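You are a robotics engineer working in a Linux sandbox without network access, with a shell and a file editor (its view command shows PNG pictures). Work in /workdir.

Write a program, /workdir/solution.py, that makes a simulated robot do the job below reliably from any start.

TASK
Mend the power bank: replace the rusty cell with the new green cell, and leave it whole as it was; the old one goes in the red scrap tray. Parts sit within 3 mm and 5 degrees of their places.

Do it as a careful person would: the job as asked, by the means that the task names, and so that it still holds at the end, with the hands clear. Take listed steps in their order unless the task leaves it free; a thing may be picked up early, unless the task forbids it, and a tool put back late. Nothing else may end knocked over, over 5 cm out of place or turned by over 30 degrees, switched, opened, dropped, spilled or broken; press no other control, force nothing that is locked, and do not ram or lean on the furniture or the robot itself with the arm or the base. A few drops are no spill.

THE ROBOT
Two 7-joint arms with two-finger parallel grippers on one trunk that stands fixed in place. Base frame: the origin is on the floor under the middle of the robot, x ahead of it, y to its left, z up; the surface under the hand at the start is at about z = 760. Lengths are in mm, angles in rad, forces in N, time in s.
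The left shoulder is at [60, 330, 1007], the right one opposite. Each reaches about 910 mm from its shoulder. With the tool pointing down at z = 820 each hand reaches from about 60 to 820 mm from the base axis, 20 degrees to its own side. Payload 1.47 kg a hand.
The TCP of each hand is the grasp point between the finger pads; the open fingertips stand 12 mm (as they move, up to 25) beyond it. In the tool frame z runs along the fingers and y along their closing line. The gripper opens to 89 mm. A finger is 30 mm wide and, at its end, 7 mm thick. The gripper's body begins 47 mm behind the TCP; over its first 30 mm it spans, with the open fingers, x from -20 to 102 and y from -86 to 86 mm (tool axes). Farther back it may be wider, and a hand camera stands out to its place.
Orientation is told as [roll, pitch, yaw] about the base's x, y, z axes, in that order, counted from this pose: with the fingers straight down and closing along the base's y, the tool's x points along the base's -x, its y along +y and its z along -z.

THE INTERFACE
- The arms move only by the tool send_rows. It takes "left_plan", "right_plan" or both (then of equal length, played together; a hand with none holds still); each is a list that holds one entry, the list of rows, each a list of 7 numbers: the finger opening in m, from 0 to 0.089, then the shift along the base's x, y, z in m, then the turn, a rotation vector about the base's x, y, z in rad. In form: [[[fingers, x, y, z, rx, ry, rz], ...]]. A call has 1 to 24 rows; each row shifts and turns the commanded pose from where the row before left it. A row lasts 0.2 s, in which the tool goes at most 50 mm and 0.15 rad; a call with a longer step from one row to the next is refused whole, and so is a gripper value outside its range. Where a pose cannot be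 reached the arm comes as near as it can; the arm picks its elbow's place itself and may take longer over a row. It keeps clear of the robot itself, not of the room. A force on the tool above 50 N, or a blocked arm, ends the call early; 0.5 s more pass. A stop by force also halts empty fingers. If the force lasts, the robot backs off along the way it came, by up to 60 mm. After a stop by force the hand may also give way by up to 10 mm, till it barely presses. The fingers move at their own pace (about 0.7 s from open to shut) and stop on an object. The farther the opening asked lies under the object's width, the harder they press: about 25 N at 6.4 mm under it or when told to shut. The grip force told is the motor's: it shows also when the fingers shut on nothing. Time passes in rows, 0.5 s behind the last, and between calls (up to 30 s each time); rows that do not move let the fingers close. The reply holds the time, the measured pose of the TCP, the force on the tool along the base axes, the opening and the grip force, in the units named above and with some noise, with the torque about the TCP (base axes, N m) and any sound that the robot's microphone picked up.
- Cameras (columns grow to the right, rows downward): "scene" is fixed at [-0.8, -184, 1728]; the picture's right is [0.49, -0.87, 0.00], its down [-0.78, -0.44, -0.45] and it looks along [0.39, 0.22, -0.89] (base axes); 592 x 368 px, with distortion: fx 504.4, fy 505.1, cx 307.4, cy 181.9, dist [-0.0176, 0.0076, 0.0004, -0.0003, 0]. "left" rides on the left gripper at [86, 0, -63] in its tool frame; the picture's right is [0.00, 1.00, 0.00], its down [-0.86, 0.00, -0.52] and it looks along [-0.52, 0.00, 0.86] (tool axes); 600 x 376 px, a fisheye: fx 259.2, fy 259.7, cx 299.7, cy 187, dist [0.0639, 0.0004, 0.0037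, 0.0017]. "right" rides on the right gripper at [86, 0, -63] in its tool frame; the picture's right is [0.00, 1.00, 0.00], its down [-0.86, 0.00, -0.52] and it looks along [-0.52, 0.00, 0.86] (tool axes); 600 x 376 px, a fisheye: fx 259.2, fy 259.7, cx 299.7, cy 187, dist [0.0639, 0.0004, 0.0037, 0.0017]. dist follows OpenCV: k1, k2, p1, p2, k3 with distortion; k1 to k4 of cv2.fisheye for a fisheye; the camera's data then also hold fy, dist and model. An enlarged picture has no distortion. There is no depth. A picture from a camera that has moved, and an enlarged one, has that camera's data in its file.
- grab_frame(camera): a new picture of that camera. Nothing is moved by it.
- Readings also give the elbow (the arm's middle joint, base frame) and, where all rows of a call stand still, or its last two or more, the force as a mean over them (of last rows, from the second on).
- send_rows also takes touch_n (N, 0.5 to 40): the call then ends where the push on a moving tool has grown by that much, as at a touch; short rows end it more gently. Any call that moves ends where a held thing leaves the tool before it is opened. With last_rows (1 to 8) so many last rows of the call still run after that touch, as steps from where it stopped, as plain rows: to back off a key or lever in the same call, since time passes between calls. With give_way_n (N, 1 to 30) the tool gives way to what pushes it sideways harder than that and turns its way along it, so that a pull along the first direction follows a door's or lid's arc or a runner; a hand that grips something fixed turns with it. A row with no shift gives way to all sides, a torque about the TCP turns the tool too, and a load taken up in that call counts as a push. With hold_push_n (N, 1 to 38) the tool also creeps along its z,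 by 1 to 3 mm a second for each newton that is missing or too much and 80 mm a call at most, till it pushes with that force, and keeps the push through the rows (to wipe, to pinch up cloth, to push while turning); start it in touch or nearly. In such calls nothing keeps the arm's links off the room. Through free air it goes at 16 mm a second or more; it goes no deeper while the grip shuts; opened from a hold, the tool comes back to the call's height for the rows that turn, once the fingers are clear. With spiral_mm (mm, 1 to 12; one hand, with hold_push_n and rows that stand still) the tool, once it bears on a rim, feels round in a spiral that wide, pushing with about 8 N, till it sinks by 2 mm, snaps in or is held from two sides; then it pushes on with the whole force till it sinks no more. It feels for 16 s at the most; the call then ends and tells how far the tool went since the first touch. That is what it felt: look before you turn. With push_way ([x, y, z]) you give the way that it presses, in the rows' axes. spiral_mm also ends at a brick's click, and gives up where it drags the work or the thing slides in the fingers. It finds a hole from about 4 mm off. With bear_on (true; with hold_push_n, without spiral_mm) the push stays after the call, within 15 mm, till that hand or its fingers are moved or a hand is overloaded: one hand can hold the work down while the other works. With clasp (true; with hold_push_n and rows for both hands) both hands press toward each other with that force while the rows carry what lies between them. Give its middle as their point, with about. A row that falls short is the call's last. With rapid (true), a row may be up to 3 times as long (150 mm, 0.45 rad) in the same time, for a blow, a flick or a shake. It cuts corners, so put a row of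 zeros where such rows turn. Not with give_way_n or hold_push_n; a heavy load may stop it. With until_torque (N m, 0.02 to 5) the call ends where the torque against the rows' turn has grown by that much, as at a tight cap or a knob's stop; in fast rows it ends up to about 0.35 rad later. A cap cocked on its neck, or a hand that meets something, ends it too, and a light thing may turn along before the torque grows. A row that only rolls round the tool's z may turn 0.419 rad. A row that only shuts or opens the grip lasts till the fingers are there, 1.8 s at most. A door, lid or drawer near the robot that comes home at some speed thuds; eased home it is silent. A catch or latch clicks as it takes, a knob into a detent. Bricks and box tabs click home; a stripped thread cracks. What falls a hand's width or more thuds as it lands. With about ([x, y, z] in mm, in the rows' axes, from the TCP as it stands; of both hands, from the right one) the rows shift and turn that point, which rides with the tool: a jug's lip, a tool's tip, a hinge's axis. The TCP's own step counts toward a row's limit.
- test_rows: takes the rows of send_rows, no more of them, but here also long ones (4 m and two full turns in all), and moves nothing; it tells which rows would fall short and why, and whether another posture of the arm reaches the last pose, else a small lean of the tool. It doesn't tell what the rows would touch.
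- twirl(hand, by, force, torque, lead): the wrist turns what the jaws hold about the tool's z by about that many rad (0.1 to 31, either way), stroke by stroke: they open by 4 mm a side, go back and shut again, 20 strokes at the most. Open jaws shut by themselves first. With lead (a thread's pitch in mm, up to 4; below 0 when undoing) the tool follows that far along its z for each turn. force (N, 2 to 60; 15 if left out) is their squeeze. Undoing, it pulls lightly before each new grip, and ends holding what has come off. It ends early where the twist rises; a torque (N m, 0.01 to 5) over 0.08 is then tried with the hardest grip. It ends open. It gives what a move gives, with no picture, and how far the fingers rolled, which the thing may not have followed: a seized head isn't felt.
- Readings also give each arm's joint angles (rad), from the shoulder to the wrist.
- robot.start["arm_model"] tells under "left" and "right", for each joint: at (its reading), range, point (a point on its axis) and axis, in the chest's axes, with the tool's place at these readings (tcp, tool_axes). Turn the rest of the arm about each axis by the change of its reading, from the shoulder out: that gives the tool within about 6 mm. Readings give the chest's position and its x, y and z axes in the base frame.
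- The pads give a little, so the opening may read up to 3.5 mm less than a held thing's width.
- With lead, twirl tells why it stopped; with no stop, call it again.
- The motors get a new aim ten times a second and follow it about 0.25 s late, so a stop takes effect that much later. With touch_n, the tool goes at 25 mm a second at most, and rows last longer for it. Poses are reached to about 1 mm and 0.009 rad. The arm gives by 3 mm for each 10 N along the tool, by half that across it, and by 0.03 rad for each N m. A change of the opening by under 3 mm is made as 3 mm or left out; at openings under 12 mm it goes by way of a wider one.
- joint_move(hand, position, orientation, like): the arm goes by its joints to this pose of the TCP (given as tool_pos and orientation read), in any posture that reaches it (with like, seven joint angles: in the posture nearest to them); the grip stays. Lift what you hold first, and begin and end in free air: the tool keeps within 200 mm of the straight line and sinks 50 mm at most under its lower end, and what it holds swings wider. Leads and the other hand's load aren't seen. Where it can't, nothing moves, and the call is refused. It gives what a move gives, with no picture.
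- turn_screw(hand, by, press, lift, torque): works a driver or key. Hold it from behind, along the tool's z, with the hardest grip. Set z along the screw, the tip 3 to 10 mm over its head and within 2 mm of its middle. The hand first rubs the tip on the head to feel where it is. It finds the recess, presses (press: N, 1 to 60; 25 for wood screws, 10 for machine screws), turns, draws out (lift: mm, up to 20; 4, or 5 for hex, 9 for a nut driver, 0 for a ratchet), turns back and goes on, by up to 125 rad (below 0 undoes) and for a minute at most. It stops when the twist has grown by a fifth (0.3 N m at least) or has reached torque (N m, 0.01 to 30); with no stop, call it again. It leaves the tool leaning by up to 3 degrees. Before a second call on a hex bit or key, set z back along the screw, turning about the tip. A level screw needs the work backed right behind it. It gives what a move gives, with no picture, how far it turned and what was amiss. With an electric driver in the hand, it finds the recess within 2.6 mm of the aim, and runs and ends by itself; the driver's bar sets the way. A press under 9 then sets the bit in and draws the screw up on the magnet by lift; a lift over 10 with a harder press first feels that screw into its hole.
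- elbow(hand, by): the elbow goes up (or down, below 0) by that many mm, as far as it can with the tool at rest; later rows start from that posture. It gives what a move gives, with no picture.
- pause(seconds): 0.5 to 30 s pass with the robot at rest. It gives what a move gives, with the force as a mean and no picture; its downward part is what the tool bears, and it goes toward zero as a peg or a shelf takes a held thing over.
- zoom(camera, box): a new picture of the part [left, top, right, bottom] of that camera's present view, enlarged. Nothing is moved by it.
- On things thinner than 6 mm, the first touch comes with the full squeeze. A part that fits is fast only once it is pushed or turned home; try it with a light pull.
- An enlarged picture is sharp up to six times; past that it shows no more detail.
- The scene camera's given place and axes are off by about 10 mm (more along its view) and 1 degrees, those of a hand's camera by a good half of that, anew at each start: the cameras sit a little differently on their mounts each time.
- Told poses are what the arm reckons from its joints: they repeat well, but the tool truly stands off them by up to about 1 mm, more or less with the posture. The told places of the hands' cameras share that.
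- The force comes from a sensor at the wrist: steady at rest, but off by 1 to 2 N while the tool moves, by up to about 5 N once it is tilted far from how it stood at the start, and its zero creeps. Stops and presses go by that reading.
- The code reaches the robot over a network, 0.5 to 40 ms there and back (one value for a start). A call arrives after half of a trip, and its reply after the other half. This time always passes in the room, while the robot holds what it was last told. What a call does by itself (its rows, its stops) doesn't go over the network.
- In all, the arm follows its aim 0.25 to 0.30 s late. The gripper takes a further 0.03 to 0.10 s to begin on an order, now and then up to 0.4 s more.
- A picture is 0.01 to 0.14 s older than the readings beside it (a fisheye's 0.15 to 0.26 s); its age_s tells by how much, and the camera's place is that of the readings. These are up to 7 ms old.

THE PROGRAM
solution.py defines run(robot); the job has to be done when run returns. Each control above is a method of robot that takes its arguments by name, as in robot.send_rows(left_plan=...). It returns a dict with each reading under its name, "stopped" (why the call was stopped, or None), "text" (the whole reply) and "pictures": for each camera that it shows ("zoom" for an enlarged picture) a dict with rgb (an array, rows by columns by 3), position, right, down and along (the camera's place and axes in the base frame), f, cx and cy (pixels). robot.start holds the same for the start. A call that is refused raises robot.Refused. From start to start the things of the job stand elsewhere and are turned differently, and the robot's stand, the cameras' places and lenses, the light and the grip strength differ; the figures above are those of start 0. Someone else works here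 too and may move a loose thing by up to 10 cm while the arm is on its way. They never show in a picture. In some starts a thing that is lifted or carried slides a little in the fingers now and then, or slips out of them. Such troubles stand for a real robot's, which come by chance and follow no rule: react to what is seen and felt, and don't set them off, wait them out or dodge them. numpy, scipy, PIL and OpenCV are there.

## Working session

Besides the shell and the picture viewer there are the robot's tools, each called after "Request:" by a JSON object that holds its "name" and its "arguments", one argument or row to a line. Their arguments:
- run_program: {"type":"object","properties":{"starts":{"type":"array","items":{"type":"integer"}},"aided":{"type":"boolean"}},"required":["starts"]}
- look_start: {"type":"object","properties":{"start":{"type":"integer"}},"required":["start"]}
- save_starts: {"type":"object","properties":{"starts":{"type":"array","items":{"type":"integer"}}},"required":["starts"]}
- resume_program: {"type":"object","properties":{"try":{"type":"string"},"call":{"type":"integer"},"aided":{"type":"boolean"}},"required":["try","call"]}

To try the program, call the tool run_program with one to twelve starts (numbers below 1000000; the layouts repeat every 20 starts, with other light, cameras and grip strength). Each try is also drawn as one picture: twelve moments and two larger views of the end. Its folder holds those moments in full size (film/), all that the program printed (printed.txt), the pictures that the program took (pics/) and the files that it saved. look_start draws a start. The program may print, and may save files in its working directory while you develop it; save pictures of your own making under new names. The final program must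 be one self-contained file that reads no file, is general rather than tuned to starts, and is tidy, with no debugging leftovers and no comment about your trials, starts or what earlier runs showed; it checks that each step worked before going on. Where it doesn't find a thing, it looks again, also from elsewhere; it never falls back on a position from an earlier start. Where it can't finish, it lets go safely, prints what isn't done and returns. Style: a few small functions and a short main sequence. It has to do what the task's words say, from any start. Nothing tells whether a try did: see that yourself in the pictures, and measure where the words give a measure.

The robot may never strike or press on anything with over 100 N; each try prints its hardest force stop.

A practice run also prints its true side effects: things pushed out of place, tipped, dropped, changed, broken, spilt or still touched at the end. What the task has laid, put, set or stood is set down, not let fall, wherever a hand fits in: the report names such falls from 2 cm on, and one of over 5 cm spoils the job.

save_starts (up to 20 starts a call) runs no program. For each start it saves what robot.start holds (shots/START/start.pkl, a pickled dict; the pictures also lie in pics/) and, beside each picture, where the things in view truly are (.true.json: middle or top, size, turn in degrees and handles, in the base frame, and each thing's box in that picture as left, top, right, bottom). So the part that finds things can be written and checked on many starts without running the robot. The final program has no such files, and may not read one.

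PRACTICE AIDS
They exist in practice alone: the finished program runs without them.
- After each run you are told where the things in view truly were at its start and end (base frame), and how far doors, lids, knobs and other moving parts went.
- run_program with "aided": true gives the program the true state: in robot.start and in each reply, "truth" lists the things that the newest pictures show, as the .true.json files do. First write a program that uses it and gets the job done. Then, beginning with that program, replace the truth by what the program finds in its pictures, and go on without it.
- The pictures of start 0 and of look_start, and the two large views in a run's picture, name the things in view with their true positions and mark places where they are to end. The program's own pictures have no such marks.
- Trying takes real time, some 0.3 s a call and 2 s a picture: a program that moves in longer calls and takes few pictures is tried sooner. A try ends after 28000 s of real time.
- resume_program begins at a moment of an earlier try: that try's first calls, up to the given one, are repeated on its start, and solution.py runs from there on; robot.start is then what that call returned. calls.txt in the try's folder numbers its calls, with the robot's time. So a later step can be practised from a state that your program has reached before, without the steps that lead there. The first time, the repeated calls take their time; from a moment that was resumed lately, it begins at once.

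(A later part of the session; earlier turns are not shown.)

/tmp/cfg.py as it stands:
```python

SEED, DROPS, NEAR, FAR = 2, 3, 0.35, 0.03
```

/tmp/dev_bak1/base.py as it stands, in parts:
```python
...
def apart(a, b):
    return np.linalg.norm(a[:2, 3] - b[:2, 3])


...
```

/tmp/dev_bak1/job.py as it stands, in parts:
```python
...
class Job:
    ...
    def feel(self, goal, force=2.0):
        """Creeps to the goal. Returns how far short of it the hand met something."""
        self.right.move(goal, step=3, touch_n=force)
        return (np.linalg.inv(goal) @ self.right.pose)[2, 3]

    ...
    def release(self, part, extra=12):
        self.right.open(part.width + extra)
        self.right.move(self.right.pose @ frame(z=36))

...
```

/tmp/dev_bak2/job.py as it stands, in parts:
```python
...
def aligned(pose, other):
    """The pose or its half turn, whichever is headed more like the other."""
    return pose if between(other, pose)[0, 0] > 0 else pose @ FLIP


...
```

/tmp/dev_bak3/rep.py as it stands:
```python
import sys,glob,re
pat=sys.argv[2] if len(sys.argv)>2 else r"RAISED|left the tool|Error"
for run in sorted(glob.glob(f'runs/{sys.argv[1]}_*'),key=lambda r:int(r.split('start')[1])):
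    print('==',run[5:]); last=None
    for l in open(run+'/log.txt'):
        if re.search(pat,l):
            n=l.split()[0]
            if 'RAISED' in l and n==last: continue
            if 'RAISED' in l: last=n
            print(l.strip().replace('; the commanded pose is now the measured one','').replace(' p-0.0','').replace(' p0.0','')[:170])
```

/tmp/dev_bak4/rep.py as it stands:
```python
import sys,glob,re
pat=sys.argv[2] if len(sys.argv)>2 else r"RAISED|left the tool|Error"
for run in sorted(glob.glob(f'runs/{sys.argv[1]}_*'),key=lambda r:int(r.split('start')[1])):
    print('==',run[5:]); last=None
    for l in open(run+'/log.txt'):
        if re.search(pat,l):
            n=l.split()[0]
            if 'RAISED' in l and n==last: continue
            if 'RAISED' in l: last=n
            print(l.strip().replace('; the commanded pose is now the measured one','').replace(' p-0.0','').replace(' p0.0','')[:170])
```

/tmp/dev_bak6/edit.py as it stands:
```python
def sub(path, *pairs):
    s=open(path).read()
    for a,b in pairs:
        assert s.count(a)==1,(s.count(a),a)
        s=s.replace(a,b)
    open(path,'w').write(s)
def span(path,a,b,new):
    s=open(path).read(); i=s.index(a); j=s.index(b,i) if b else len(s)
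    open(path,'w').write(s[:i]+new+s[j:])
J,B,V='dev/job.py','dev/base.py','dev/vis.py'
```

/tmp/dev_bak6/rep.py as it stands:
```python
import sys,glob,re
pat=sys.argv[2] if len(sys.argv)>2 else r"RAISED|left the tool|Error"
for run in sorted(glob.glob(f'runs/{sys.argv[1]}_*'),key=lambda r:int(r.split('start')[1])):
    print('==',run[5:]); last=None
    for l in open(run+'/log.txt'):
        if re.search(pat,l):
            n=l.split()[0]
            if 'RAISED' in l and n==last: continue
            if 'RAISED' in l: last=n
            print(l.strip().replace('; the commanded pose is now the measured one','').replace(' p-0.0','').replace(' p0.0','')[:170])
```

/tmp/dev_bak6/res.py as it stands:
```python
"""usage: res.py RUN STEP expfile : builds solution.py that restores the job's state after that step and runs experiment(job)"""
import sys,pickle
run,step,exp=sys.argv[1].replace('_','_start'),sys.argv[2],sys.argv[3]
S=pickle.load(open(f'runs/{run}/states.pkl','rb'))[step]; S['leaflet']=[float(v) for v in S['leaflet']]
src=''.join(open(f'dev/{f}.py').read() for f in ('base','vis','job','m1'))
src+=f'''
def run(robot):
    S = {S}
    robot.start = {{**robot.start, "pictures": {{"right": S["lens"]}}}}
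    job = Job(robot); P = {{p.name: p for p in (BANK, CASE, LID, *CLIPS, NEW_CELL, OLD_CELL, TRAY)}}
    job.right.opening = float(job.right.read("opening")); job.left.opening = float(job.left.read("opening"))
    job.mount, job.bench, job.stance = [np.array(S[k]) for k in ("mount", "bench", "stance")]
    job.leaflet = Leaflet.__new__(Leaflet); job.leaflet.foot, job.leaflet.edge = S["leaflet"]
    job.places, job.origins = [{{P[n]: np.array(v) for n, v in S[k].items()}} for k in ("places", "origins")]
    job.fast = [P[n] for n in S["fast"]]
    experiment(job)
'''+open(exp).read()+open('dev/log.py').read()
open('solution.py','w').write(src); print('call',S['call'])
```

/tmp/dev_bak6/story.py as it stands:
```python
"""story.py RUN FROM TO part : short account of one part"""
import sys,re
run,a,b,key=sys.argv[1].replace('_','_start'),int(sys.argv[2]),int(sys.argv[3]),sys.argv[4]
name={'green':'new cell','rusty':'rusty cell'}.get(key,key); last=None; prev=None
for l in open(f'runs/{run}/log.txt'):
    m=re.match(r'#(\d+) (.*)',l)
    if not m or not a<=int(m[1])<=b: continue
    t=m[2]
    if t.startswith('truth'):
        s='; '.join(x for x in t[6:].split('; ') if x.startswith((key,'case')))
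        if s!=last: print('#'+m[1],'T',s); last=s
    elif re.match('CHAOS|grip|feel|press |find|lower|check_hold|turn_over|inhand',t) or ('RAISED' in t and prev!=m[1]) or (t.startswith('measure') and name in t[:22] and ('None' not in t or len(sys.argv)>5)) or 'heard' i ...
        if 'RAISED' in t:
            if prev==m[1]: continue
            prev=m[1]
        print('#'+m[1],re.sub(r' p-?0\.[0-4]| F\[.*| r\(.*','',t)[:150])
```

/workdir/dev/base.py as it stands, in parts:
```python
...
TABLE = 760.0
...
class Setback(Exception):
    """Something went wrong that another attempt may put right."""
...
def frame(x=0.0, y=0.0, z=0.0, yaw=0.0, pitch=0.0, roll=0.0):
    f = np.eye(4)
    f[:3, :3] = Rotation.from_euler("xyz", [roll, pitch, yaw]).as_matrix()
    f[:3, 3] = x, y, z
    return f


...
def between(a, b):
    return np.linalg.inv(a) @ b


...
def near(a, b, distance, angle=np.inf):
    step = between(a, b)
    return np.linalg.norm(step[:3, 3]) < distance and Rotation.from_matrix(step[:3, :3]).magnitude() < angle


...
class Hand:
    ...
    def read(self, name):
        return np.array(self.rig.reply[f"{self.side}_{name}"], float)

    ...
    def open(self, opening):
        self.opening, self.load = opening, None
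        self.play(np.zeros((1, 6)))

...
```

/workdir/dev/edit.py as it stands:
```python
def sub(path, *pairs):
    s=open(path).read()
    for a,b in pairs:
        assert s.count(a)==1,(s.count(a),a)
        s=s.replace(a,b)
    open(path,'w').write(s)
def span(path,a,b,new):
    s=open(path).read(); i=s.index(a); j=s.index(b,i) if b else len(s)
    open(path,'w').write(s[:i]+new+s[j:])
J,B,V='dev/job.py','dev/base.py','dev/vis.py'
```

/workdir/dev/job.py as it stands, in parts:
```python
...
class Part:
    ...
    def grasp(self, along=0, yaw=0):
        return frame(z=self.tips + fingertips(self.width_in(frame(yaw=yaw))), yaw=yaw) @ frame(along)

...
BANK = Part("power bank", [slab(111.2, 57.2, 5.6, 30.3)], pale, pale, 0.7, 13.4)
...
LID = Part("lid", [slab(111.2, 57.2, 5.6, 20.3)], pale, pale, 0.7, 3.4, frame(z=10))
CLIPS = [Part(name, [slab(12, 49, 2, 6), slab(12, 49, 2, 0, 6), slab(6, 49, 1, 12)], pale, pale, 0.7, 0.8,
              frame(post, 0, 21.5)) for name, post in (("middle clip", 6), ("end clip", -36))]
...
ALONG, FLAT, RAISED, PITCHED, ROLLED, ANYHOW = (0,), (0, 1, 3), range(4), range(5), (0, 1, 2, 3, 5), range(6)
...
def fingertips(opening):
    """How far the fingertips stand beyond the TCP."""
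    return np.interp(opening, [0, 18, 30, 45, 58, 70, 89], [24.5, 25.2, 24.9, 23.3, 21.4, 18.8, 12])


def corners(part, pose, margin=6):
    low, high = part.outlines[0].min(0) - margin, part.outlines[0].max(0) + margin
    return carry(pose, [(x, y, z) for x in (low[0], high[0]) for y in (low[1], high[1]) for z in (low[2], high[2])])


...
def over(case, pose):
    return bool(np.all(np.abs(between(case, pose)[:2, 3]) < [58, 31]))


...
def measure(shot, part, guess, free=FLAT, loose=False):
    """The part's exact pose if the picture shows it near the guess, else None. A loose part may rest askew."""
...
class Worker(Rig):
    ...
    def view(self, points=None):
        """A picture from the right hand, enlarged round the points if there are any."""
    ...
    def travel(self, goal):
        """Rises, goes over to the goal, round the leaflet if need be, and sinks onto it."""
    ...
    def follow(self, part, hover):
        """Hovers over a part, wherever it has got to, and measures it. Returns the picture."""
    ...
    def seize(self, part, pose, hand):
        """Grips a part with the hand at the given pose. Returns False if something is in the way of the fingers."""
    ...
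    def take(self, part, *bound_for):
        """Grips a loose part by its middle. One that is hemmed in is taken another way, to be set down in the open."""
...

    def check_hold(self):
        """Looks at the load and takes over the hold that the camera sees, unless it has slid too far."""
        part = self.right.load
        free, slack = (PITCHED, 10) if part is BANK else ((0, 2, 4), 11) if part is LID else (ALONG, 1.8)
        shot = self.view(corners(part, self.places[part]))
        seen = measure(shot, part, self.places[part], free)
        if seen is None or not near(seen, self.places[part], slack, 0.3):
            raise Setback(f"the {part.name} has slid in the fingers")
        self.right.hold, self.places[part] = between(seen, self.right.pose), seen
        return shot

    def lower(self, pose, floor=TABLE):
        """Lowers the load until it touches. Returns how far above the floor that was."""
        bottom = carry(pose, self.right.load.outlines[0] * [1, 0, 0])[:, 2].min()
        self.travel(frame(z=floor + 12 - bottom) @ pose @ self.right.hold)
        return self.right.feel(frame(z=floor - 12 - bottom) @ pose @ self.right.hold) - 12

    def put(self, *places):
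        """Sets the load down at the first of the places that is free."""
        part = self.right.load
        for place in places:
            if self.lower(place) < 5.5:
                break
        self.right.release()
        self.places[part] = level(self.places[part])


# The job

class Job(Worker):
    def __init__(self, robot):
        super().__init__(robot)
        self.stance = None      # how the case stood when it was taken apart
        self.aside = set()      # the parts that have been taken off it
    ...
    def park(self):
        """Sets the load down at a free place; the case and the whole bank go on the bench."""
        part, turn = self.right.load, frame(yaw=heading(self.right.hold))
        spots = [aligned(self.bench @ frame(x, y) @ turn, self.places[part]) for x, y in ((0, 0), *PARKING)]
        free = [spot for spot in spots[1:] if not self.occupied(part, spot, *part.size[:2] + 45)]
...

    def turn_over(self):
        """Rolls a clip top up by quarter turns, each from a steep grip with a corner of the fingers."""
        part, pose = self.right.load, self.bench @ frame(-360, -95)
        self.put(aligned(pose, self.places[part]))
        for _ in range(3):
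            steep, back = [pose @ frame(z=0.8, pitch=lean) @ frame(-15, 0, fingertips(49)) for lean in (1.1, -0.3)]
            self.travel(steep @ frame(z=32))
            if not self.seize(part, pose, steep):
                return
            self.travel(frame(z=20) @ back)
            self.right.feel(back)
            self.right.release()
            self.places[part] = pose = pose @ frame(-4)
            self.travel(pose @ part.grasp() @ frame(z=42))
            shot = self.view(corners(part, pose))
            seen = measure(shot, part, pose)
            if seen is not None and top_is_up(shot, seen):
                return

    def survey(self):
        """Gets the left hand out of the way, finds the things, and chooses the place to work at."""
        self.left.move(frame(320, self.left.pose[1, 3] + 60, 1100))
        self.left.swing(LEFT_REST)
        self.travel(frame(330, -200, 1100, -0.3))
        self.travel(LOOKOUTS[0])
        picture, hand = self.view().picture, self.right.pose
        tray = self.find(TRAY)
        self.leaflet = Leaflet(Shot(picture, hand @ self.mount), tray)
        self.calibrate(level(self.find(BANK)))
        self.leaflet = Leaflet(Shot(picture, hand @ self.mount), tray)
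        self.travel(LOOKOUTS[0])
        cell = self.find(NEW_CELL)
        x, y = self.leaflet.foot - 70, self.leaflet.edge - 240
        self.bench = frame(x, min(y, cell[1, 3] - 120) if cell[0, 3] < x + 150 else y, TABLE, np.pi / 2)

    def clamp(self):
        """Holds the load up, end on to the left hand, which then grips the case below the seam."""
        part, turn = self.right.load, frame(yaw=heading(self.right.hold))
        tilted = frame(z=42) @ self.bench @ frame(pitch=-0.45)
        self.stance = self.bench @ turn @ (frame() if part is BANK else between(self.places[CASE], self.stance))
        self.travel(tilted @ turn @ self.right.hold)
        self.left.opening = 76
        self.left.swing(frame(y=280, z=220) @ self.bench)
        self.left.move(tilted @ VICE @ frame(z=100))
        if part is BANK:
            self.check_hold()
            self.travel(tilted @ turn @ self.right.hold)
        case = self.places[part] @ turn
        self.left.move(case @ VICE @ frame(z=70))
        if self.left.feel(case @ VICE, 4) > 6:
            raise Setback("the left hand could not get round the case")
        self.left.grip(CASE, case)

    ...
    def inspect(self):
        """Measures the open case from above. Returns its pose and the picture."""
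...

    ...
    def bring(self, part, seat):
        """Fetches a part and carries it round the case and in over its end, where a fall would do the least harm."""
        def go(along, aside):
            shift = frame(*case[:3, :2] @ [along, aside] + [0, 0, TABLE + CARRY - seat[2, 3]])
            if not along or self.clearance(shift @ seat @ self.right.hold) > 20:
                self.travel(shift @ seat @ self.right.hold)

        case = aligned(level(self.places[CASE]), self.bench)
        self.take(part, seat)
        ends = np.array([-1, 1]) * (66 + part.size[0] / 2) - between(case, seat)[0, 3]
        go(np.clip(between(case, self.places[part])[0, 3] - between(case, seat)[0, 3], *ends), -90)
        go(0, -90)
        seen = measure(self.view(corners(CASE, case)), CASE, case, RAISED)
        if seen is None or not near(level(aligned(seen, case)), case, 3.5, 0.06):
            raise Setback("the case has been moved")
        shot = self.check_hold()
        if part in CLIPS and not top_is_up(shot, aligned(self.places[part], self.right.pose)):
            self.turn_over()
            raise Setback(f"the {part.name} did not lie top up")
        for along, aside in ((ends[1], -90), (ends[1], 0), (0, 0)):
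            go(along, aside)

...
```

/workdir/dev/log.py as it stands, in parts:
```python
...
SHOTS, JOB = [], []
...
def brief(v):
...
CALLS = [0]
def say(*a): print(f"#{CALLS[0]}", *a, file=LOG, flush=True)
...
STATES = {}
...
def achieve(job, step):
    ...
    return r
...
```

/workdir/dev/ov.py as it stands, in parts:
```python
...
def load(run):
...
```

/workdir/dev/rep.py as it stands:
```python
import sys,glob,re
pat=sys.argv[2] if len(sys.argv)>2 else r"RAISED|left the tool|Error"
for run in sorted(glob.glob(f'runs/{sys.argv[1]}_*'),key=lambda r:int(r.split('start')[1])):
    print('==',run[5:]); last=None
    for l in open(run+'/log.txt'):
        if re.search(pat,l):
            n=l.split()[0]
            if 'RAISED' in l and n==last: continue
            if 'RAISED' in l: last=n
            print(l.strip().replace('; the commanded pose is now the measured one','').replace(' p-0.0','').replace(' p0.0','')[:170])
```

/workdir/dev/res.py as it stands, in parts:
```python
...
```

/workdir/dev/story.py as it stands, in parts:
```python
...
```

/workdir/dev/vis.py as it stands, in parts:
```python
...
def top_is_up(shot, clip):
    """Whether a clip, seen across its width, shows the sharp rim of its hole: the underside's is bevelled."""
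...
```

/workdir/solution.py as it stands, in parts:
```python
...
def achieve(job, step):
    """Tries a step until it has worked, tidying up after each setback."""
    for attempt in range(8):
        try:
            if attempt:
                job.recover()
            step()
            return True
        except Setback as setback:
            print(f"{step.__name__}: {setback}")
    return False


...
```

```bash
cd /workdir && python - <<'E'
exec(open('dev/edit.py').read())
span(J,"    def turn_over(self","    def survey(self","")
span(J,"    def check_hold(self","    def lower(self",'''    def check_hold(self):
        """Looks at the load and takes over the hold that the camera sees, unless it has slid too far or turned over."""
        part = self.right.load
        free, slack = (PITCHED, 10) if part is BANK else ((0, 2, 4), 11) if part is LID else (ALONG, 1.8)
        shot = self.view(corners(part, self.places[part]))
        seen = measure(shot, part, self.places[part], free)
        if part in CLIPS and (seen is None or not top_is_up(shot, aligned(seen, self.right.pose))):
            self.turn_over()
            raise Setback(f"the {part.name} was not top up")
        if seen is None or not near(seen, self.places[part], slack, 0.3):
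            raise Setback(f"the {part.name} has slid in the fingers")
        self.right.hold, self.places[part] = between(seen, self.right.pose), seen

    def turn_over(self):
        """Sets a clip down and rolls it top up by quarter turns, each from a steep grip with the fingers' corners."""
        part, pose = self.right.load, self.bench @ frame(-360, -95)
        self.put(aligned(pose, self.places[part]))
        for _ in range(4):
            self.places[part] = pose
            shot = self.follow(part, lambda clip: aligned(clip, self.bench) @ part.grasp() @ frame(z=42))
            pose = aligned(self.places[part], self.bench)
            steep, back = [pose @ frame(z=0.8, pitch=lean) @ frame(-15, 0, fingertips(49)) for lean in (1.1, -0.3)]
            if top_is_up(shot, pose):
                return
            self.travel(steep @ frame(z=32))
            if not self.seize(part, pose, steep):
                return
            self.travel(frame(z=20) @ back)
            self.right.feel(back)
            self.right.release()
            pose = pose @ frame(-4)

''')
sub(J,('''        shot = self.check_hold()
        if part in CLIPS and not top_is_up(shot, aligned(self.places[part], self.right.pose)):
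            self.turn_over()
            raise Setback(f"the {part.name} did not lie top up")
''','''        self.check_hold()
'''))
E
sed -n 1,200p dev/x6.py; sed -n 1,25p dev/x4.py; awk 'length>120{print FILENAME":"FNR": "$0}' dev/job.py
```

```text
SLANT = 0.52
def experiment(job):
    r = job.right; r.opening = 0; start = r.pose
    for k in range(1, 16):
        r.move(start @ frame(k * np.tan(SLANT), 0, k), 2); r.rest()
        f = start[:3, :3].T @ r.read("force"); d = between(start, r.pose)[:3, 3]
        print(k, f.round(1), d.round(1), job.left.read("moment").round(2).tolist(), job.heard)
        if job.heard: break
    job.view()
    print([(t["centre"], t["tilt"]) for t in job.reply["truth"] if "case" in t["name"]])
def experiment(job):
    clip = CLIPS[0]; job.places[clip] = job.bench @ frame(-200, -95); job.mount = frame(z=-0.7) @ job.mount
    job.places[CLIPS[1]] = frame(579, -465, TABLE, np.pi / 2)
    for lean, along, pitch in [(0, -9, 68), (0, -9, 68), (0, -9, 68), (0, -9, 68), (0, -9, 72), (0, -9, 72), (0, -9, 72), (-7, -9, 63), (-7, -9, 63), (-7, -9, 63), (-7, -9, 63), (0, 0, 66), (0, 0, 66), (0, 0, 66)]:
        try:
            job.right.opening = 70
            shot = job.follow(clip, lambda pose: aligned(pose, job.bench) @ clip.grasp() @ frame(z=42))
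            pose = aligned(job.places[clip], job.bench)
            t = min([t for t in job.reply["truth"] if "clip" in t["name"]], key=lambda t: np.linalg.norm(t["centre"] - pose[:3, 3]))
            say("TRY now", t["centre"], t["yaw"], t["tilt"], "top", top_is_up(shot, pose), "seen", brief(pose), "next", lean, along, pitch)
            hand = pose @ frame(along - 15, 0, 0.4) @ frame(pitch=np.radians(lean)) @ frame(15, 0, fingertips(49))
            job.seize(clip, pose, hand)
            job.right.hold = between(pose, job.right.pose)
            spot = job.bench @ frame(-330, -40)
            job.travel(spot @ frame(z=46, pitch=np.radians(pitch)))
            job.right.feel(spot @ frame(z=16, pitch=np.radians(pitch)))
            say("TRY   held at", job.right.pose[2, 3] - TABLE, brief(job.places[clip]))
            job.right.release()
            job.places[clip] = level(job.places[clip])
        except Setback as e:
            say("TRY SETBACK", e); job.recover()
```

```bash
cd /workdir && cat > /tmp/x.py <<'E'
_top = top_is_up; FAKE = []
def top_is_up(shot, clip):
    real = _top(shot, clip)
    t = min([t for t in JOB[0].reply["truth"] if "clip" in t["name"]], key=lambda t: np.linalg.norm(t["centre"] - clip[:3, 3]))
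    print(f"({t['tilt']}:{int(real)})", end="")
    return FAKE.pop(0) if FAKE else real
def experiment(job):
    for clip, n in ((CLIPS[0], 1), (CLIPS[1], 2), (CLIPS[0], 3), (CLIPS[1], 1)):
        def spoil():
            job.take(clip); FAKE[:] = [False] * n + [True]; job.turn_over(); FAKE.clear()
        def fetch():
            case = job.inspect()[0]; job.bring(clip, aligned(case @ clip.seat, job.stance)); job.park()
        print(achieve(job, spoil), CALLS[0]); print(achieve(job, fetch), CALLS[0])
E
python dev/res.py 041_18 fit_new_cell /tmp/x.py
```

```text
call 193
```

Request:
{"name": "resume_program", "arguments": {
  "try": "041_start18",
  "call": 193,
  "aided": true
}}

```text
start 18: the program ran to its end; ended at 1116 s after 722 calls; force stops 0; side effects: none; picture: runs/053_start18/film.png
truly, at the start (base frame, mm): power bank case middle [599.0, -92.0, 773.0], turned -89.0 degrees; green cell middle [497.0, 122.0, 769.0], turned 143.0 degrees; power bank lid middle [599.0, -92.0, 780.0], turned -89.0 degrees; red scrap tray top [487.0, 275.0, 764.0], turned -101.0 degrees; cell rest middle [481.0, 40.0, 766.0], turned -112.0 degrees; leaflet middle [654.0, 240.0, 893.0], turned -90.0 degrees; red scrap tray middle [487.0, 275.0, 772.0], turned -101.0 degrees; suction cup middle [800.0, -110.0, 781.0], turned 90.0 degrees
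truly, at the end (base frame, mm): power bank case middle [495.0, -210.0, 773.0], turned -89.0 degrees; green cell middle [509.0, -196.0, 772.0], turned -89.0 degrees; cell clip middle [588.0, -331.0, 763.0], turned -90.0 degrees; cell clip middle [587.0, -411.0, 763.0], turned -90.0 degrees; power bank lid middle [492.0, -371.0, 770.0], turned -89.0 degrees; rusty cell middle [483.0, 257.0, 773.0], turned -101.0 degrees; red scrap tray top [487.0, 275.0, 764.0], turned -101.0 degrees; cell rest middle [481.0, 40.0, 766.0], turned -112.0 degrees; red scrap tray middle [487.0, 275.0, 772.0], turned -101.0 degrees
(0:1)(180:0)True 43
(179:0)fetch: the middle clip slipped out of the fingers
fetch: the middle clip slipped out of the fingers
(180:0)(180:0)(90:0)(0:1)fetch: the middle clip was not top up
(0:1)True 225
(0:1)(90:0)(180:0)True 291
(180:0)(180:0)(0:1)fetch: the end clip was not top up
(0:1)True 378
(0:1)(90:0)(180:0)(0:1)True 464
fetch: the middle clip slipped out of the fingers
(0:1)True 527
spoil: the end clip slipped out of the fingers
(0:1)(90:0)True 596
fetch: the end clip slipped out of the fingers
(90:0)(90:0)(180:0)(0:1)fetch: the end clip was not top up
(0:1)True 722
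```

```bash
cd /workdir && cat > dev/chaos2.py <<'E'


# Practice only: lets go of carried things at random while the bank is taken apart.
class Chaos:
    def __init__(s, robot):
        s.r, s.start, s.Refused = robot, robot.start, robot.Refused
        s.rng = np.random.default_rng(int(robot.start["pictures"]["right"]["rgb"].sum()) + SEED); s.done = set()
    def __getattr__(s, n): return getattr(s.r, n)
    def send_rows(s, **k):
        job = JOB[0]; h = job.right; rows = np.array(k.get("right_plan", [[[0] * 7]])[0])
        if (h.load and h.load not in s.done and len(s.done) < DROPS and "scrap_old_cell" not in STATES and len(k) == 1 and "right_plan" in k
                and np.abs(rows[:, 1:4]).sum() > 0.01 and np.abs(rows[:, 1:4]).max() > 0.002 and not (h.load is BANK and job.left.load)):
            i = int(s.rng.integers(len(rows))) + 1
            end = frame(*rows[:i, 1:4].sum(0) * 1000) @ job.places[h.load]
            if end[2, 3] > TABLE + 20 and s.rng.random() < ODDS.get(h.load.name, 0.15):
                s.done.add(h.load)
                s.r.send_rows(right_plan=[rows[:i].tolist()]); CALLS[0] += 1
                say("CHAOS drops", h.load.name, brief(end))
                s.r.send_rows(right_plan=[[[(h.width + 4) / 1000, 0, 0, 0, 0, 0, 0]] * 3]); CALLS[0] += 1
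                return s.r.send_rows(right_plan=[[[h.opening / 1000, 0, 0, 0, 0, 0, 0]]])
        return s.r.send_rows(**k)
_run2 = run
def run(robot): _run2(Chaos(robot))
E
echo -e '\nSEED, DROPS, ODDS = 1, 3, {"case": 0.45, "power bank": 0.12, "lid": 0.2, "rusty cell": 0.15}' > /tmp/cfg.py
cat dev/base.py dev/vis.py dev/job.py dev/m1.py dev/log.py /tmp/cfg.py dev/chaos2.py > solution.py; python -c "import solution"; rm -f log.txt
```

```text
(no output)
```

Request:
{"name": "run_program", "arguments": {
  "starts": [80,81,82,83,84,85,86,87],
  "aided": true
}}

```text
start 80: the program ran to its end; ended at 107 s after 65 calls; force stops 0; side effects: bank case is still touched; bank lid is still touched; picture: runs/054_start80/film.png
truly, at the start (base frame, mm): power bank case middle [395.0, -225.0, 773.0], turned -19.0 degrees; green cell middle [511.0, -167.0, 769.0], turned 2.0 degrees; power bank lid middle [395.0, -225.0, 780.0], turned -19.0 degrees; red scrap tray top [311.0, 131.0, 764.0], turned -95.0 degrees; leaflet middle [486.0, 161.0, 893.0], turned -89.0 degrees; warming plate middle [685.0, 50.0, 794.0], turned 90.0 degrees; cell rest middle [334.0, -17.0, 766.0], turned -68.0 degrees; red scrap tray middle [311.0, 131.0, 772.0], turned -95.0 degrees; suction cup middle [650.0, -210.0, 781.0], turned 90.0 degrees; warming plate cord middle [672.0, 255.0, 767.0]
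truly, at the end (base frame, mm): power bank case middle [323.0, -296.0, 813.0], turned -90.0 degrees; green cell middle [511.0, -167.0, 769.0], turned 2.0 degrees; power bank lid middle [324.0, -309.0, 838.0], turned -90.0 degrees; rusty cell middle [309.0, -284.0, 819.0], turned -90.0 degrees; red scrap tray top [311.0, 131.0, 764.0], turned -95.0 degrees; cell rest middle [334.0, -17.0, 766.0], turned -68.0 degrees; suction cup middle [650.0, -210.0, 781.0], turned 90.0 degrees; red scrap tray middle [311.0, 131.0, 772.0], turned -95.0 degrees
int=<function pale at 0x7f05b55ec900>, least_score=0.7, tips=3.4, seat=array([[ 1.,  0.,  0.,  0.],
       [ 0.,  1.,  0.,  0.],
       [ 0.,  0.,  1., 10.],
       [ 0.,  0.,  0.,  1.]]), ends=None)

start 81: the program ran to its end; ended at 92 s after 64 calls; force stops 0; side effects: bank case is still touched; bank lid is still touched; picture: runs/054_start81/film.png
truly, at the start (base frame, mm): power bank case middle [448.0, -148.0, 773.0], turned -114.0 degrees; green cell middle [416.0, -38.0, 769.0], turned -133.0 degrees; power bank lid middle [448.0, -148.0, 780.0], turned -114.0 degrees; red scrap tray top [367.0, 242.0, 764.0], turned -95.0 degrees; leaflet middle [537.0, 265.0, 893.0], turned -90.0 degrees; cell rest middle [363.0, 57.0, 766.0], turned -83.0 degrees; red scrap tray middle [367.0, 242.0, 772.0], turned -95.0 degrees; suction cup middle [700.0, -110.0, 781.0], turned 90.0 degrees
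truly, at the end (base frame, mm): power bank case middle [375.0, -190.0, 814.0], turned -91.0 degrees; green cell middle [416.0, -38.0, 769.0], turned -133.0 degrees; power bank lid middle [375.0, -202.0, 839.0], turned -90.0 degrees; rusty cell middle [360.0, -177.0, 819.0], turned -91.0 degrees; red scrap tray top [367.0, 242.0, 764.0], turned -95.0 degrees; cell rest middle [363.0, 57.0, 766.0], turned -83.0 degrees; suction cup middle [700.0, -110.0, 781.0], turned 90.0 degrees; red scrap tray middle [367.0, 242.0, 772.0], turned -95.0 degrees
int=<function pale at 0x7fb6db81c900>, least_score=0.7, tips=3.4, seat=array([[ 1.,  0.,  0.,  0.],
       [ 0.,  1.,  0.,  0.],
       [ 0.,  0.,  1., 10.],
       [ 0.,  0.,  0.,  1.]]), ends=None)

start 82: the program ran to its end; ended at 99 s after 64 calls; force stops 0; side effects: bank case is still touched; bank lid is still touched; picture: runs/054_start82/film.png
truly, at the start (base frame, mm): power bank case middle [462.0, -157.0, 773.0], turned -93.0 degrees; green cell middle [572.0, -263.0, 769.0], turned -76.0 degrees; power bank lid middle [462.0, -157.0, 780.0], turned -93.0 degrees; red scrap tray top [414.0, 172.0, 764.0], turned -78.0 degrees; leaflet middle [604.0, 190.0, 893.0], turned -90.0 degrees; red scrap tray middle [414.0, 172.0, 772.0], turned -78.0 degrees; cell rest middle [457.0, -8.0, 766.0], turned -98.0 degrees; warming plate middle [785.0, 100.0, 794.0], turned 90.0 degrees; warming plate cord middle [772.0, 305.0, 767.0]; suction cup middle [750.0, -160.0, 781.0], turned 90.0 degrees; warming plate plug middle [780.0, 393.0, 818.0], turned 0.0 degrees
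truly, at the end (base frame, mm): power bank case middle [445.0, -394.0, 814.0], turned -90.0 degrees; green cell middle [572.0, -263.0, 769.0], turned -76.0 degrees; cell clip middle [445.0, -367.0, 840.0], turned -90.0 degrees; cell clip middle [445.0, -405.0, 821.0], turned -90.0 degrees; power bank lid middle [445.0, -406.0, 840.0], turned -90.0 degrees; rusty cell middle [430.0, -381.0, 818.0], turned -90.0 degrees; red scrap tray top [414.0, 172.0, 764.0], turned -78.0 degrees; cell rest middle [457.0, -8.0, 766.0], turned -98.0 degrees; suction cup middle [750.0, -160.0, 781.0], turned 90.0 degrees
int=<function pale at 0x7fde1b55c900>, least_score=0.7, tips=3.4, seat=array([[ 1.,  0.,  0.,  0.],
       [ 0.,  1.,  0.,  0.],
       [ 0.,  0.,  1., 10.],
       [ 0.,  0.,  0.,  1.]]), ends=None)

start 83: the program ran to its end; ended at 102 s after 65 calls; force stops 0; side effects: bank case is still touched; bank lid is still touched; picture: runs/054_start83/film.png
truly, at the start (base frame, mm): power bank case middle [375.0, -283.0, 773.0], turned -42.0 degrees; green cell middle [272.0, -99.0, 769.0], turned -128.0 degrees; power bank lid middle [375.0, -283.0, 780.0], turned -42.0 degrees; red scrap tray top [327.0, 80.0, 764.0], turned -90.0 degrees; leaflet middle [484.0, 90.0, 893.0], turned -90.0 degrees; cell rest middle [335.0, -69.0, 766.0], turned -103.0 degrees; red scrap tray middle [327.0, 80.0, 772.0], turned -90.0 degrees; warming plate middle [685.0, 0.0, 794.0], turned 90.0 degrees; suction cup middle [650.0, -260.0, 781.0], turned 90.0 degrees
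truly, at the end (base frame, mm): power bank case middle [320.0, -368.0, 813.0], turned -90.0 degrees; green cell middle [272.0, -99.0, 769.0], turned -128.0 degrees; power bank lid middle [320.0, -379.0, 839.0], turned -90.0 degrees; rusty cell middle [305.0, -355.0, 818.0], turned -90.0 degrees; red scrap tray top [327.0, 80.0, 764.0], turned -90.0 degrees; cell rest middle [335.0, -69.0, 766.0], turned -103.0 degrees; suction cup middle [650.0, -260.0, 781.0], turned 90.0 degrees; red scrap tray middle [327.0, 80.0, 772.0], turned -90.0 degrees
int=<function pale at 0x7efd680ec900>, least_score=0.7, tips=3.4, seat=array([[ 1.,  0.,  0.,  0.],
       [ 0.,  1.,  0.,  0.],
       [ 0.,  0.,  1., 10.],
       [ 0.,  0.,  0.,  1.]]), ends=None)

start 84: the program ran to its end; ended at 99 s after 64 calls; force stops 0; side effects: bank case is still touched; bank lid is still touched; picture: runs/054_start84/film.png
truly, at the start (base frame, mm): power bank case middle [513.0, -93.0, 773.0], turned -108.0 degrees; green cell middle [694.0, -102.0, 769.0], turned -147.0 degrees; power bank lid middle [513.0, -93.0, 780.0], turned -108.0 degrees; red scrap tray top [477.0, 270.0, 764.0], turned -93.0 degrees; cell rest middle [448.0, 118.0, 766.0], turned -105.0 degrees; red scrap tray middle [477.0, 270.0, 772.0], turned -93.0 degrees; leaflet middle [644.0, 233.0, 893.0], turned -89.0 degrees
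truly, at the end (base frame, mm): power bank case middle [482.0, -226.0, 813.0], turned -90.0 degrees; green cell middle [694.0, -102.0, 769.0], turned -147.0 degrees; power bank lid middle [482.0, -237.0, 838.0], turned -89.0 degrees; red scrap tray top [477.0, 270.0, 764.0], turned -93.0 degrees; cell rest middle [448.0, 118.0, 766.0], turned -105.0 degrees; suction cup middle [800.0, -110.0, 781.0], turned 90.0 degrees
int=<function pale at 0x7faf9611c900>, least_score=0.7, tips=3.4, seat=array([[ 1.,  0.,  0.,  0.],
       [ 0.,  1.,  0.,  0.],
       [ 0.,  0.,  1., 10.],
       [ 0.,  0.,  0.,  1.]]), ends=None)

start 85: the program ran to its end; ended at 94 s after 63 calls; force stops 0; side effects: bank case is still touched; bank lid is still touched; picture: runs/054_start85/film.png
truly, at the start (base frame, mm): power bank case middle [553.0, -263.0, 773.0], turned -42.0 degrees; green cell middle [418.0, -257.0, 769.0], turned -131.0 degrees; power bank lid middle [553.0, -263.0, 780.0], turned -42.0 degrees; red scrap tray top [356.0, 139.0, 764.0], turned -86.0 degrees; leaflet middle [552.0, 138.0, 893.0], turned -91.0 degrees; cell rest middle [375.0, -56.0, 766.0], turned -55.0 degrees; red scrap tray middle [356.0, 139.0, 772.0], turned -86.0 degrees
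truly, at the end (base frame, mm): power bank case middle [390.0, -385.0, 813.0], turned -90.0 degrees; green cell middle [418.0, -257.0, 769.0], turned -131.0 degrees; power bank lid middle [392.0, -396.0, 840.0], turned -90.0 degrees; red scrap tray top [356.0, 139.0, 764.0], turned -86.0 degrees; cell rest middle [375.0, -56.0, 766.0], turned -55.0 degrees; suction cup middle [700.0, -210.0, 781.0], turned 90.0 degrees
int=<function pale at 0x7ffbce81c900>, least_score=0.7, tips=3.4, seat=array([[ 1.,  0.,  0.,  0.],
       [ 0.,  1.,  0.,  0.],
       [ 0.,  0.,  1., 10.],
       [ 0.,  0.,  0.,  1.]]), ends=None)

start 86: the program ran to its end; ended at 120 s after 84 calls; force stops 0; side effects: bank case is still touched; bank lid is still touched; picture: runs/054_start86/film.png
truly, at the start (base frame, mm): power bank case middle [493.0, -203.0, 773.0], turned -68.0 degrees; green cell middle [389.0, -94.0, 769.0], turned 59.0 degrees; power bank lid middle [493.0, -203.0, 780.0], turned -68.0 degrees; red scrap tray top [363.0, 255.0, 764.0], turned -82.0 degrees; leaflet middle [540.0, 178.0, 893.0], turned -89.0 degrees; cell rest middle [369.0, 18.0, 766.0], turned -121.0 degrees; red scrap tray middle [363.0, 255.0, 772.0], turned -82.0 degrees
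truly, at the end (base frame, mm): power bank case middle [379.0, -279.0, 813.0], turned -90.0 degrees; green cell middle [389.0, -94.0, 769.0], turned 59.0 degrees; power bank lid middle [379.0, -290.0, 840.0], turned -90.0 degrees; red scrap tray top [363.0, 255.0, 764.0], turned -82.0 degrees; cell rest middle [369.0, 18.0, 766.0], turned -121.0 degrees; suction cup middle [700.0, -110.0, 781.0], turned 90.0 degrees
dismantle: the power bank slipped out of the fingers
int=<function pale at 0x7f8cc92a8900>, least_score=0.7, tips=3.4, seat=array([[ 1.,  0.,  0.,  0.],
       [ 0.,  1.,  0.,  0.],
       [ 0.,  0.,  1., 10.],
       [ 0.,  0.,  0.,  1.]]), ends=None)

start 87: the program ran to its end; ended at 116 s after 77 calls; force stops 0; side effects: bank case is still touched; bank lid is still touched; picture: runs/054_start87/film.png
truly, at the start (base frame, mm): power bank case middle [423.0, -142.0, 773.0], turned -143.0 degrees; green cell middle [566.0, -229.0, 769.0], turned -112.0 degrees; power bank lid middle [423.0, -142.0, 780.0], turned -143.0 degrees; red scrap tray top [412.0, 166.0, 764.0], turned -101.0 degrees; leaflet middle [584.0, 151.0, 893.0], turned -90.0 degrees; red scrap tray middle [412.0, 166.0, 772.0], turned -101.0 degrees; cell rest middle [420.0, -9.0, 766.0], turned -102.0 degrees; warming plate middle [785.0, 50.0, 794.0], turned 90.0 degrees
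truly, at the end (base frame, mm): power bank case middle [422.0, -355.0, 815.0], turned 90.0 degrees; green cell middle [566.0, -229.0, 769.0], turned -112.0 degrees; green cell middle [408.0, -368.0, 806.0], turned 90.0 degrees; power bank lid middle [420.0, -366.0, 840.0], turned 90.0 degrees; red scrap tray top [412.0, 166.0, 764.0], turned -101.0 degrees; cell rest middle [420.0, -9.0, 766.0], turned -102.0 degrees; suction cup middle [750.0, -210.0, 781.0], turned 90.0 degrees
dismantle: the power bank slipped out of the fingers
int=<function pale at 0x7f222e05c900>, least_score=0.7, tips=3.4, seat=array([[ 1.,  0.,  0.,  0.],
       [ 0.,  1.,  0.,  0.],
       [ 0.,  0.,  1., 10.],
       [ 0.,  0.,  0.,  1.]]), ends=None)
```

```bash
cd /workdir && grep -A25 Traceback runs/054_start80/log.txt | cut -c1-160 | tail -16
```

```text
    step()
    ~~~~^^
  File "solution.py", line 1107, in g
    r = f(self, *a, **k)
  File "solution.py", line 862, in dismantle
    self.draw_off()
    ~~~~~~~~~~~~~^^
  File "solution.py", line 1107, in g
    r = f(self, *a, **k)
  File "solution.py", line 832, in draw_off
    self.right.rise(12)
    ~~~~~~~~~~~~~~~^^^^
  File "solution.py", line 141, in rise
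    self.move(self.pose @ frame(z=height), step)
    ~~~~~~~~~^^^^^^^^^^^^^^^^^^^^^^^^^^^^^^^^^^^
  File "solution.py", line 1140, in move
```

```bash
cd /workdir && sed -i 's/@ job.places\[h.load\]/@ h.pose @ np.linalg.inv(h.hold)/' dev/chaos2.py dev/chaos.py && python - <<'E'
exec(open('dev/edit.py').read())
sub('dev/m1.py',('''        except Setback as setback:
            print(f"{step.__name__}: {setback}")''','''        except Exception as setback:    # whatever it is, nothing may be left hanging in a hand
            print(f"{step.__name__}: {setback}")'''))
E
cat dev/base.py dev/vis.py dev/job.py dev/m1.py dev/log.py /tmp/cfg.py dev/chaos2.py > solution.py; python -c "import solution"; rm -f log.txt
```

```text
(no output)
```

Request:
{"name": "run_program", "arguments": {
  "starts": [80,81,82,83,84,85],
  "aided": true
}}

```text
start 80: the program ran to its end; ended at 445 s after 299 calls; force stops 0; side effects: none; picture: runs/055_start80/film.png
truly, at the start (base frame, mm): power bank case middle [395.0, -225.0, 773.0], turned -19.0 degrees; green cell middle [511.0, -167.0, 769.0], turned 2.0 degrees; power bank lid middle [395.0, -225.0, 780.0], turned -19.0 degrees; red scrap tray top [311.0, 131.0, 764.0], turned -95.0 degrees; leaflet middle [486.0, 161.0, 893.0], turned -89.0 degrees; warming plate middle [685.0, 50.0, 794.0], turned 90.0 degrees; cell rest middle [334.0, -17.0, 766.0], turned -68.0 degrees; red scrap tray middle [311.0, 131.0, 772.0], turned -95.0 degrees; suction cup middle [650.0, -210.0, 781.0], turned 90.0 degrees; warming plate cord middle [672.0, 255.0, 767.0]
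truly, at the end (base frame, mm): power bank case middle [323.0, -290.0, 773.0], turned -90.0 degrees; green cell middle [511.0, -167.0, 769.0], turned 2.0 degrees; power bank lid middle [323.0, -301.0, 785.0], turned -90.0 degrees; red scrap tray top [311.0, 131.0, 764.0], turned -95.0 degrees
dismantle: the lid slipped out of the fingers
scrap_old_cell: the case is nowhere to be seen
scrap_old_cell: the case is nowhere to be seen
scrap_old_cell: the case is nowhere to be seen
scrap_old_cell: the case is nowhere to be seen
scrap_old_cell: the case is nowhere to be seen
scrap_old_cell: the case is nowhere to be seen
scrap_old_cell: the case is nowhere to be seen
scrap_old_cell: the case is nowhere to be seen
Not done: scrap_old_cell, fit_new_cell, fit_clips, fit_lid, put_back

start 81: the program ran to its end; ended at 1350 s after 1145 calls; force stops 0; side effects: none; picture: runs/055_start81/film.png
truly, at the start (base frame, mm): power bank case middle [448.0, -148.0, 773.0], turned -114.0 degrees; green cell middle [416.0, -38.0, 769.0], turned -133.0 degrees; power bank lid middle [448.0, -148.0, 780.0], turned -114.0 degrees; red scrap tray top [367.0, 242.0, 764.0], turned -95.0 degrees; leaflet middle [537.0, 265.0, 893.0], turned -90.0 degrees; cell rest middle [363.0, 57.0, 766.0], turned -83.0 degrees; red scrap tray middle [367.0, 242.0, 772.0], turned -95.0 degrees; suction cup middle [700.0, -110.0, 781.0], turned 90.0 degrees
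truly, at the end (base frame, mm): power bank case middle [375.0, 146.0, 789.0], turned -107.0 degrees; green cell middle [490.0, -389.0, 790.0], turned -85.0 degrees; cell clip middle [375.0, -346.0, 763.0], turned -93.0 degrees; cell clip middle [373.0, 137.0, 799.0], turned -107.0 degrees; power bank lid middle [491.0, -369.0, 770.0], turned -87.0 degrees; rusty cell middle [366.0, 163.0, 793.0], turned -107.0 degrees; red scrap tray top [367.0, 242.0, 764.0], turned -95.0 degrees; suction cup middle [700.0, -110.0, 781.0], turned 90.0 degrees; red scrap tray middle [367.0, 242.0, 772.0], turned -95.0 degrees; inner frame middle [885.0, -508.0, 766.0], turned -1.0 degrees; leaflet middle [563.0, 274.0, 893.0], turned -86.0 degrees; back cover middle [889.0, -505.0, 761.0], turned 1.0 degrees; screwdriver swivel cap middle [866.0, -575.0, 770.0], turned to -0.0 degrees (shut 0.0, open 360.0); precision screwdriver middle [836.0, -627.0, 770.0], turned 61.0 degrees
truly, parts that move: screwdriver swivel cap turns from 0 (shut) to 360 (open) degrees: -0 at the start, -0 to -0 on the way, -0 at the end
dismantle: the lid slipped out of the fingers
fit_new_cell: the case could not be made out
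fit_new_cell: the case has been moved
fit_new_cell: the new cell was hemmed in
fit_new_cell: the new cell was hemmed in
fit_new_cell: the new cell was hemmed in
fit_new_cell: the new cell could not be made out
fit_new_cell: the new cell could not be made out
fit_new_cell: the new cell could not be made out
Not done: fit_new_cell, fit_clips, fit_lid, put_back

start 82: the program ran to its end; ended at 447 s after 332 calls; force stops 0; side effects: none; picture: runs/055_start82/film.png
truly, at the start (base frame, mm): power bank case middle [462.0, -157.0, 773.0], turned -93.0 degrees; green cell middle [572.0, -263.0, 769.0], turned -76.0 degrees; power bank lid middle [462.0, -157.0, 780.0], turned -93.0 degrees; red scrap tray top [414.0, 172.0, 764.0], turned -78.0 degrees; leaflet middle [604.0, 190.0, 893.0], turned -90.0 degrees; red scrap tray middle [414.0, 172.0, 772.0], turned -78.0 degrees; cell rest middle [457.0, -8.0, 766.0], turned -98.0 degrees; warming plate middle [785.0, 100.0, 794.0], turned 90.0 degrees; warming plate cord middle [772.0, 305.0, 767.0]; suction cup middle [750.0, -160.0, 781.0], turned 90.0 degrees; warming plate plug middle [780.0, 393.0, 818.0], turned 0.0 degrees
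truly, at the end (base frame, mm): power bank case middle [462.0, -157.0, 773.0], turned -93.0 degrees; green cell middle [448.0, -142.0, 772.0], turned -93.0 degrees; power bank lid middle [462.0, -157.0, 780.0], turned -93.0 degrees; rusty cell middle [418.0, 142.0, 773.0], turned -77.0 degrees; red scrap tray top [414.0, 171.0, 764.0], turned -78.0 degrees; cell rest middle [457.0, -8.0, 766.0], turned -98.0 degrees; suction cup middle [750.0, -160.0, 781.0], turned 90.0 degrees; red scrap tray middle [414.0, 171.0, 772.0], turned -78.0 degrees; leaflet middle [604.0, 190.0, 893.0], turned -90.0 degrees; warming plate middle [785.0, 100.0, 794.0], turned 90.0 degrees
truly, parts that move: screwdriver swivel cap turns from 0 (shut) to 360 (open) degrees: -0 at the start, -0 to -0 on the way, -0 at the end
scrap_old_cell: the rusty cell slipped out of the fingers
The power bank is mended.

start 83: the program ran to its end; ended at 632 s after 511 calls; force stops 0; side effects: none; picture: runs/055_start83/film.png
truly, at the start (base frame, mm): power bank case middle [375.0, -283.0, 773.0], turned -42.0 degrees; green cell middle [272.0, -99.0, 769.0], turned -128.0 degrees; power bank lid middle [375.0, -283.0, 780.0], turned -42.0 degrees; red scrap tray top [327.0, 80.0, 764.0], turned -90.0 degrees; leaflet middle [484.0, 90.0, 893.0], turned -90.0 degrees; cell rest middle [335.0, -69.0, 766.0], turned -103.0 degrees; red scrap tray middle [327.0, 80.0, 772.0], turned -90.0 degrees; warming plate middle [685.0, 0.0, 794.0], turned 90.0 degrees; suction cup middle [650.0, -260.0, 781.0], turned 90.0 degrees
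truly, at the end (base frame, mm): power bank case middle [314.0, -365.0, 773.0], turned -88.0 degrees; green cell middle [299.0, -350.0, 772.0], turned -88.0 degrees; green cell middle [328.0, -350.0, 772.0], turned -88.0 degrees; cell clip middle [313.0, -329.0, 785.0], turned -88.0 degrees; cell clip middle [314.0, -371.0, 785.0], turned -88.0 degrees; power bank lid middle [316.0, -522.0, 770.0], turned -90.0 degrees; rusty cell middle [328.0, 67.0, 773.0], turned -88.0 degrees; red scrap tray top [327.0, 81.0, 764.0], turned -90.0 degrees; suction cup middle [650.0, -260.0, 781.0], turned 90.0 degrees
dismantle: the lid slipped out of the fingers
dismantle: the case slipped out of the fingers
fit_lid: the lid has slid in the fingers
fit_lid: the lid has slid in the fingers
fit_lid: the lid has slid in the fingers
fit_lid: the lid has slid in the fingers
fit_lid: the lid has slid in the fingers
fit_lid: the lid has slid in the fingers
fit_lid: the lid has slid in the fingers
fit_lid: the lid has slid in the fingers
Not done: fit_lid, put_back

start 84: the program ran to its end; ended at 1348 s after 895 calls; force stops 0; side effects: none; picture: runs/055_start84/film.png
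truly, at the start (base frame, mm): power bank case middle [513.0, -93.0, 773.0], turned -108.0 degrees; green cell middle [694.0, -102.0, 769.0], turned -147.0 degrees; power bank lid middle [513.0, -93.0, 780.0], turned -108.0 degrees; red scrap tray top [477.0, 270.0, 764.0], turned -93.0 degrees; cell rest middle [448.0, 118.0, 766.0], turned -105.0 degrees; red scrap tray middle [477.0, 270.0, 772.0], turned -93.0 degrees; leaflet middle [644.0, 233.0, 893.0], turned -89.0 degrees
truly, at the end (base frame, mm): power bank case middle [481.0, -213.0, 773.0], turned -77.0 degrees; green cell middle [640.0, -173.0, 769.0], turned -140.0 degrees; green cell middle [492.0, -195.0, 772.0], turned -77.0 degrees; cell clip middle [503.0, -280.0, 766.0], turned 98.0 degrees; cell clip middle [575.0, -340.0, 763.0], turned -89.0 degrees; power bank lid middle [480.0, -382.0, 770.0], turned -90.0 degrees; rusty cell middle [495.0, 169.0, 769.0], turned -74.0 degrees; red scrap tray top [477.0, 270.0, 764.0], turned -93.0 degrees; red scrap tray middle [477.0, 270.0, 772.0], turned -93.0 degrees
dismantle: the end clip slipped out of the fingers
dismantle: the end clip is not between the fingers
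dismantle: the middle clip is not between the fingers
dismantle: the middle clip is not between the fingers
dismantle: the middle clip is not between the fingers
dismantle: the case is not between the fingers
dismantle: the case slipped out of the fingers
scrap_old_cell: the rusty cell slipped out of the fingers
scrap_old_cell: the rusty cell could not be made out
scrap_old_cell: the rusty cell could not be made out
scrap_old_cell: the rusty cell is nowhere to be seen
scrap_old_cell: the rusty cell is nowhere to be seen
scrap_old_cell: the rusty cell is nowhere to be seen
scrap_old_cell: the rusty cell is nowhere to be seen
scrap_old_cell: the rusty cell is nowhere to be seen
Not done: scrap_old_cell, fit_new_cell, fit_clips, fit_lid, put_back

start 85: the program ran to its end; ended at 448 s after 301 calls; force stops 0; side effects: none; picture: runs/055_start85/film.png
truly, at the start (base frame, mm): power bank case middle [553.0, -263.0, 773.0], turned -42.0 degrees; green cell middle [418.0, -257.0, 769.0], turned -131.0 degrees; power bank lid middle [553.0, -263.0, 780.0], turned -42.0 degrees; red scrap tray top [356.0, 139.0, 764.0], turned -86.0 degrees; leaflet middle [552.0, 138.0, 893.0], turned -91.0 degrees; cell rest middle [375.0, -56.0, 766.0], turned -55.0 degrees; red scrap tray middle [356.0, 139.0, 772.0], turned -86.0 degrees
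truly, at the end (base frame, mm): power bank case middle [387.0, -380.0, 773.0], turned -90.0 degrees; green cell middle [418.0, -257.0, 769.0], turned -131.0 degrees; green cell middle [402.0, -366.0, 772.0], turned -90.0 degrees; power bank lid middle [387.0, -391.0, 785.0], turned -90.0 degrees; rusty cell middle [373.0, -366.0, 772.0], turned -90.0 degrees; red scrap tray top [356.0, 139.0, 764.0], turned -86.0 degrees
dismantle: the lid slipped out of the fingers
scrap_old_cell: the case is nowhere to be seen
scrap_old_cell: the case is nowhere to be seen
scrap_old_cell: the case is nowhere to be seen
scrap_old_cell: the case is nowhere to be seen
scrap_old_cell: the case is nowhere to be seen
scrap_old_cell: the case is nowhere to be seen
scrap_old_cell: the case is nowhere to be seen
scrap_old_cell: the case is nowhere to be seen
Not done: scrap_old_cell, fit_new_cell, fit_clips, fit_lid, put_back
```

```bash
cd /workdir && python dev/rep.py 055 "CHAOS|left the tool" | cut -c1-130; python dev/story.py 055_80 60 100 lid | head -30
```

```text
== 055_start80
#65 CHAOS drops lid (322.4 -309.2 840.3 y-90.0 p25.7)
== 055_start81
#64 CHAOS drops lid (374.3 -222.6 841.5 y90.2 p-25.6)
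== 055_start82
#146 CHAOS drops rusty cell (420.2 142.1 789.4 y-80.3 p0.2)
== 055_start83
#66 CHAOS drops lid (313.2 -380.2 841.5 y-89.2 p25.4)
#143 CHAOS drops case (313.0 -361.0 809.3 y90.7 p-23.1)
== 055_start84
#82 CHAOS drops end clip (523.2 -258.9 858.8 y89.6 p-26.6)
#191 reply 324.4 ['stopped in row 6 (right hand): the held thing left the tool'] [482.1, -263.1, 801.2]
#222 CHAOS drops rusty cell (470.2 169.3 790.4 y-76.7)
== 055_start85
#65 CHAOS drops lid (385.7 -397.1 842.0 y-89.8 p25.4)
#60 T case [322 -296 814] -90/26; lid [322 -299 820] -90/26
#60 inhand power bank [  0.5   0.1 -14.8] yaw 0 tilt 26 hold (0.4 -0.0 35.0 y180.0)
#60 check_hold [] -> None (0.3 0.1 34.5 y179.9)
#62 feel [(321.9 -273.0 802.3 y90.0 p64.3) 4] -> 0.1 l(322.1 -272.9 802.4 y90.2 p64.3)
#63 grip [case (321.9 -290.7 802.2 y90.0 p-25.7)] -> None l(321.8 -273.0 802.4 y90.2 p64.3)
#64 reply 106.2 ['head pan, tilt: [-0.209, 1.066]', 'heard: pop'] [322.5, -314.8, 851.4]
#65 CHAOS drops lid (322.4 -309.2 840.3 y-90.0 p25.7)
#67 draw_off [] RAISED the lid slipped out of the fingers
#73 T case [322 -298 813] -90/27; lid [323 -313 819] -90/33
#77 feel [(321.7 -329.0 809.8 y90.0 p-25.8) 3] -> -0.2
#78 grip [case (321.7 -291.8 801.8 y90.0 p-25.8)] -> None
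#85 feel [(323.0 -321.7 771.1 y90.0)] -> 13.4
#85 lower [(323.0 -290.5 760.0 y90.0)] -> 1.4 
#94 T case [323 -290 773] -90/0; lid [323 -301 785] -90/6
```

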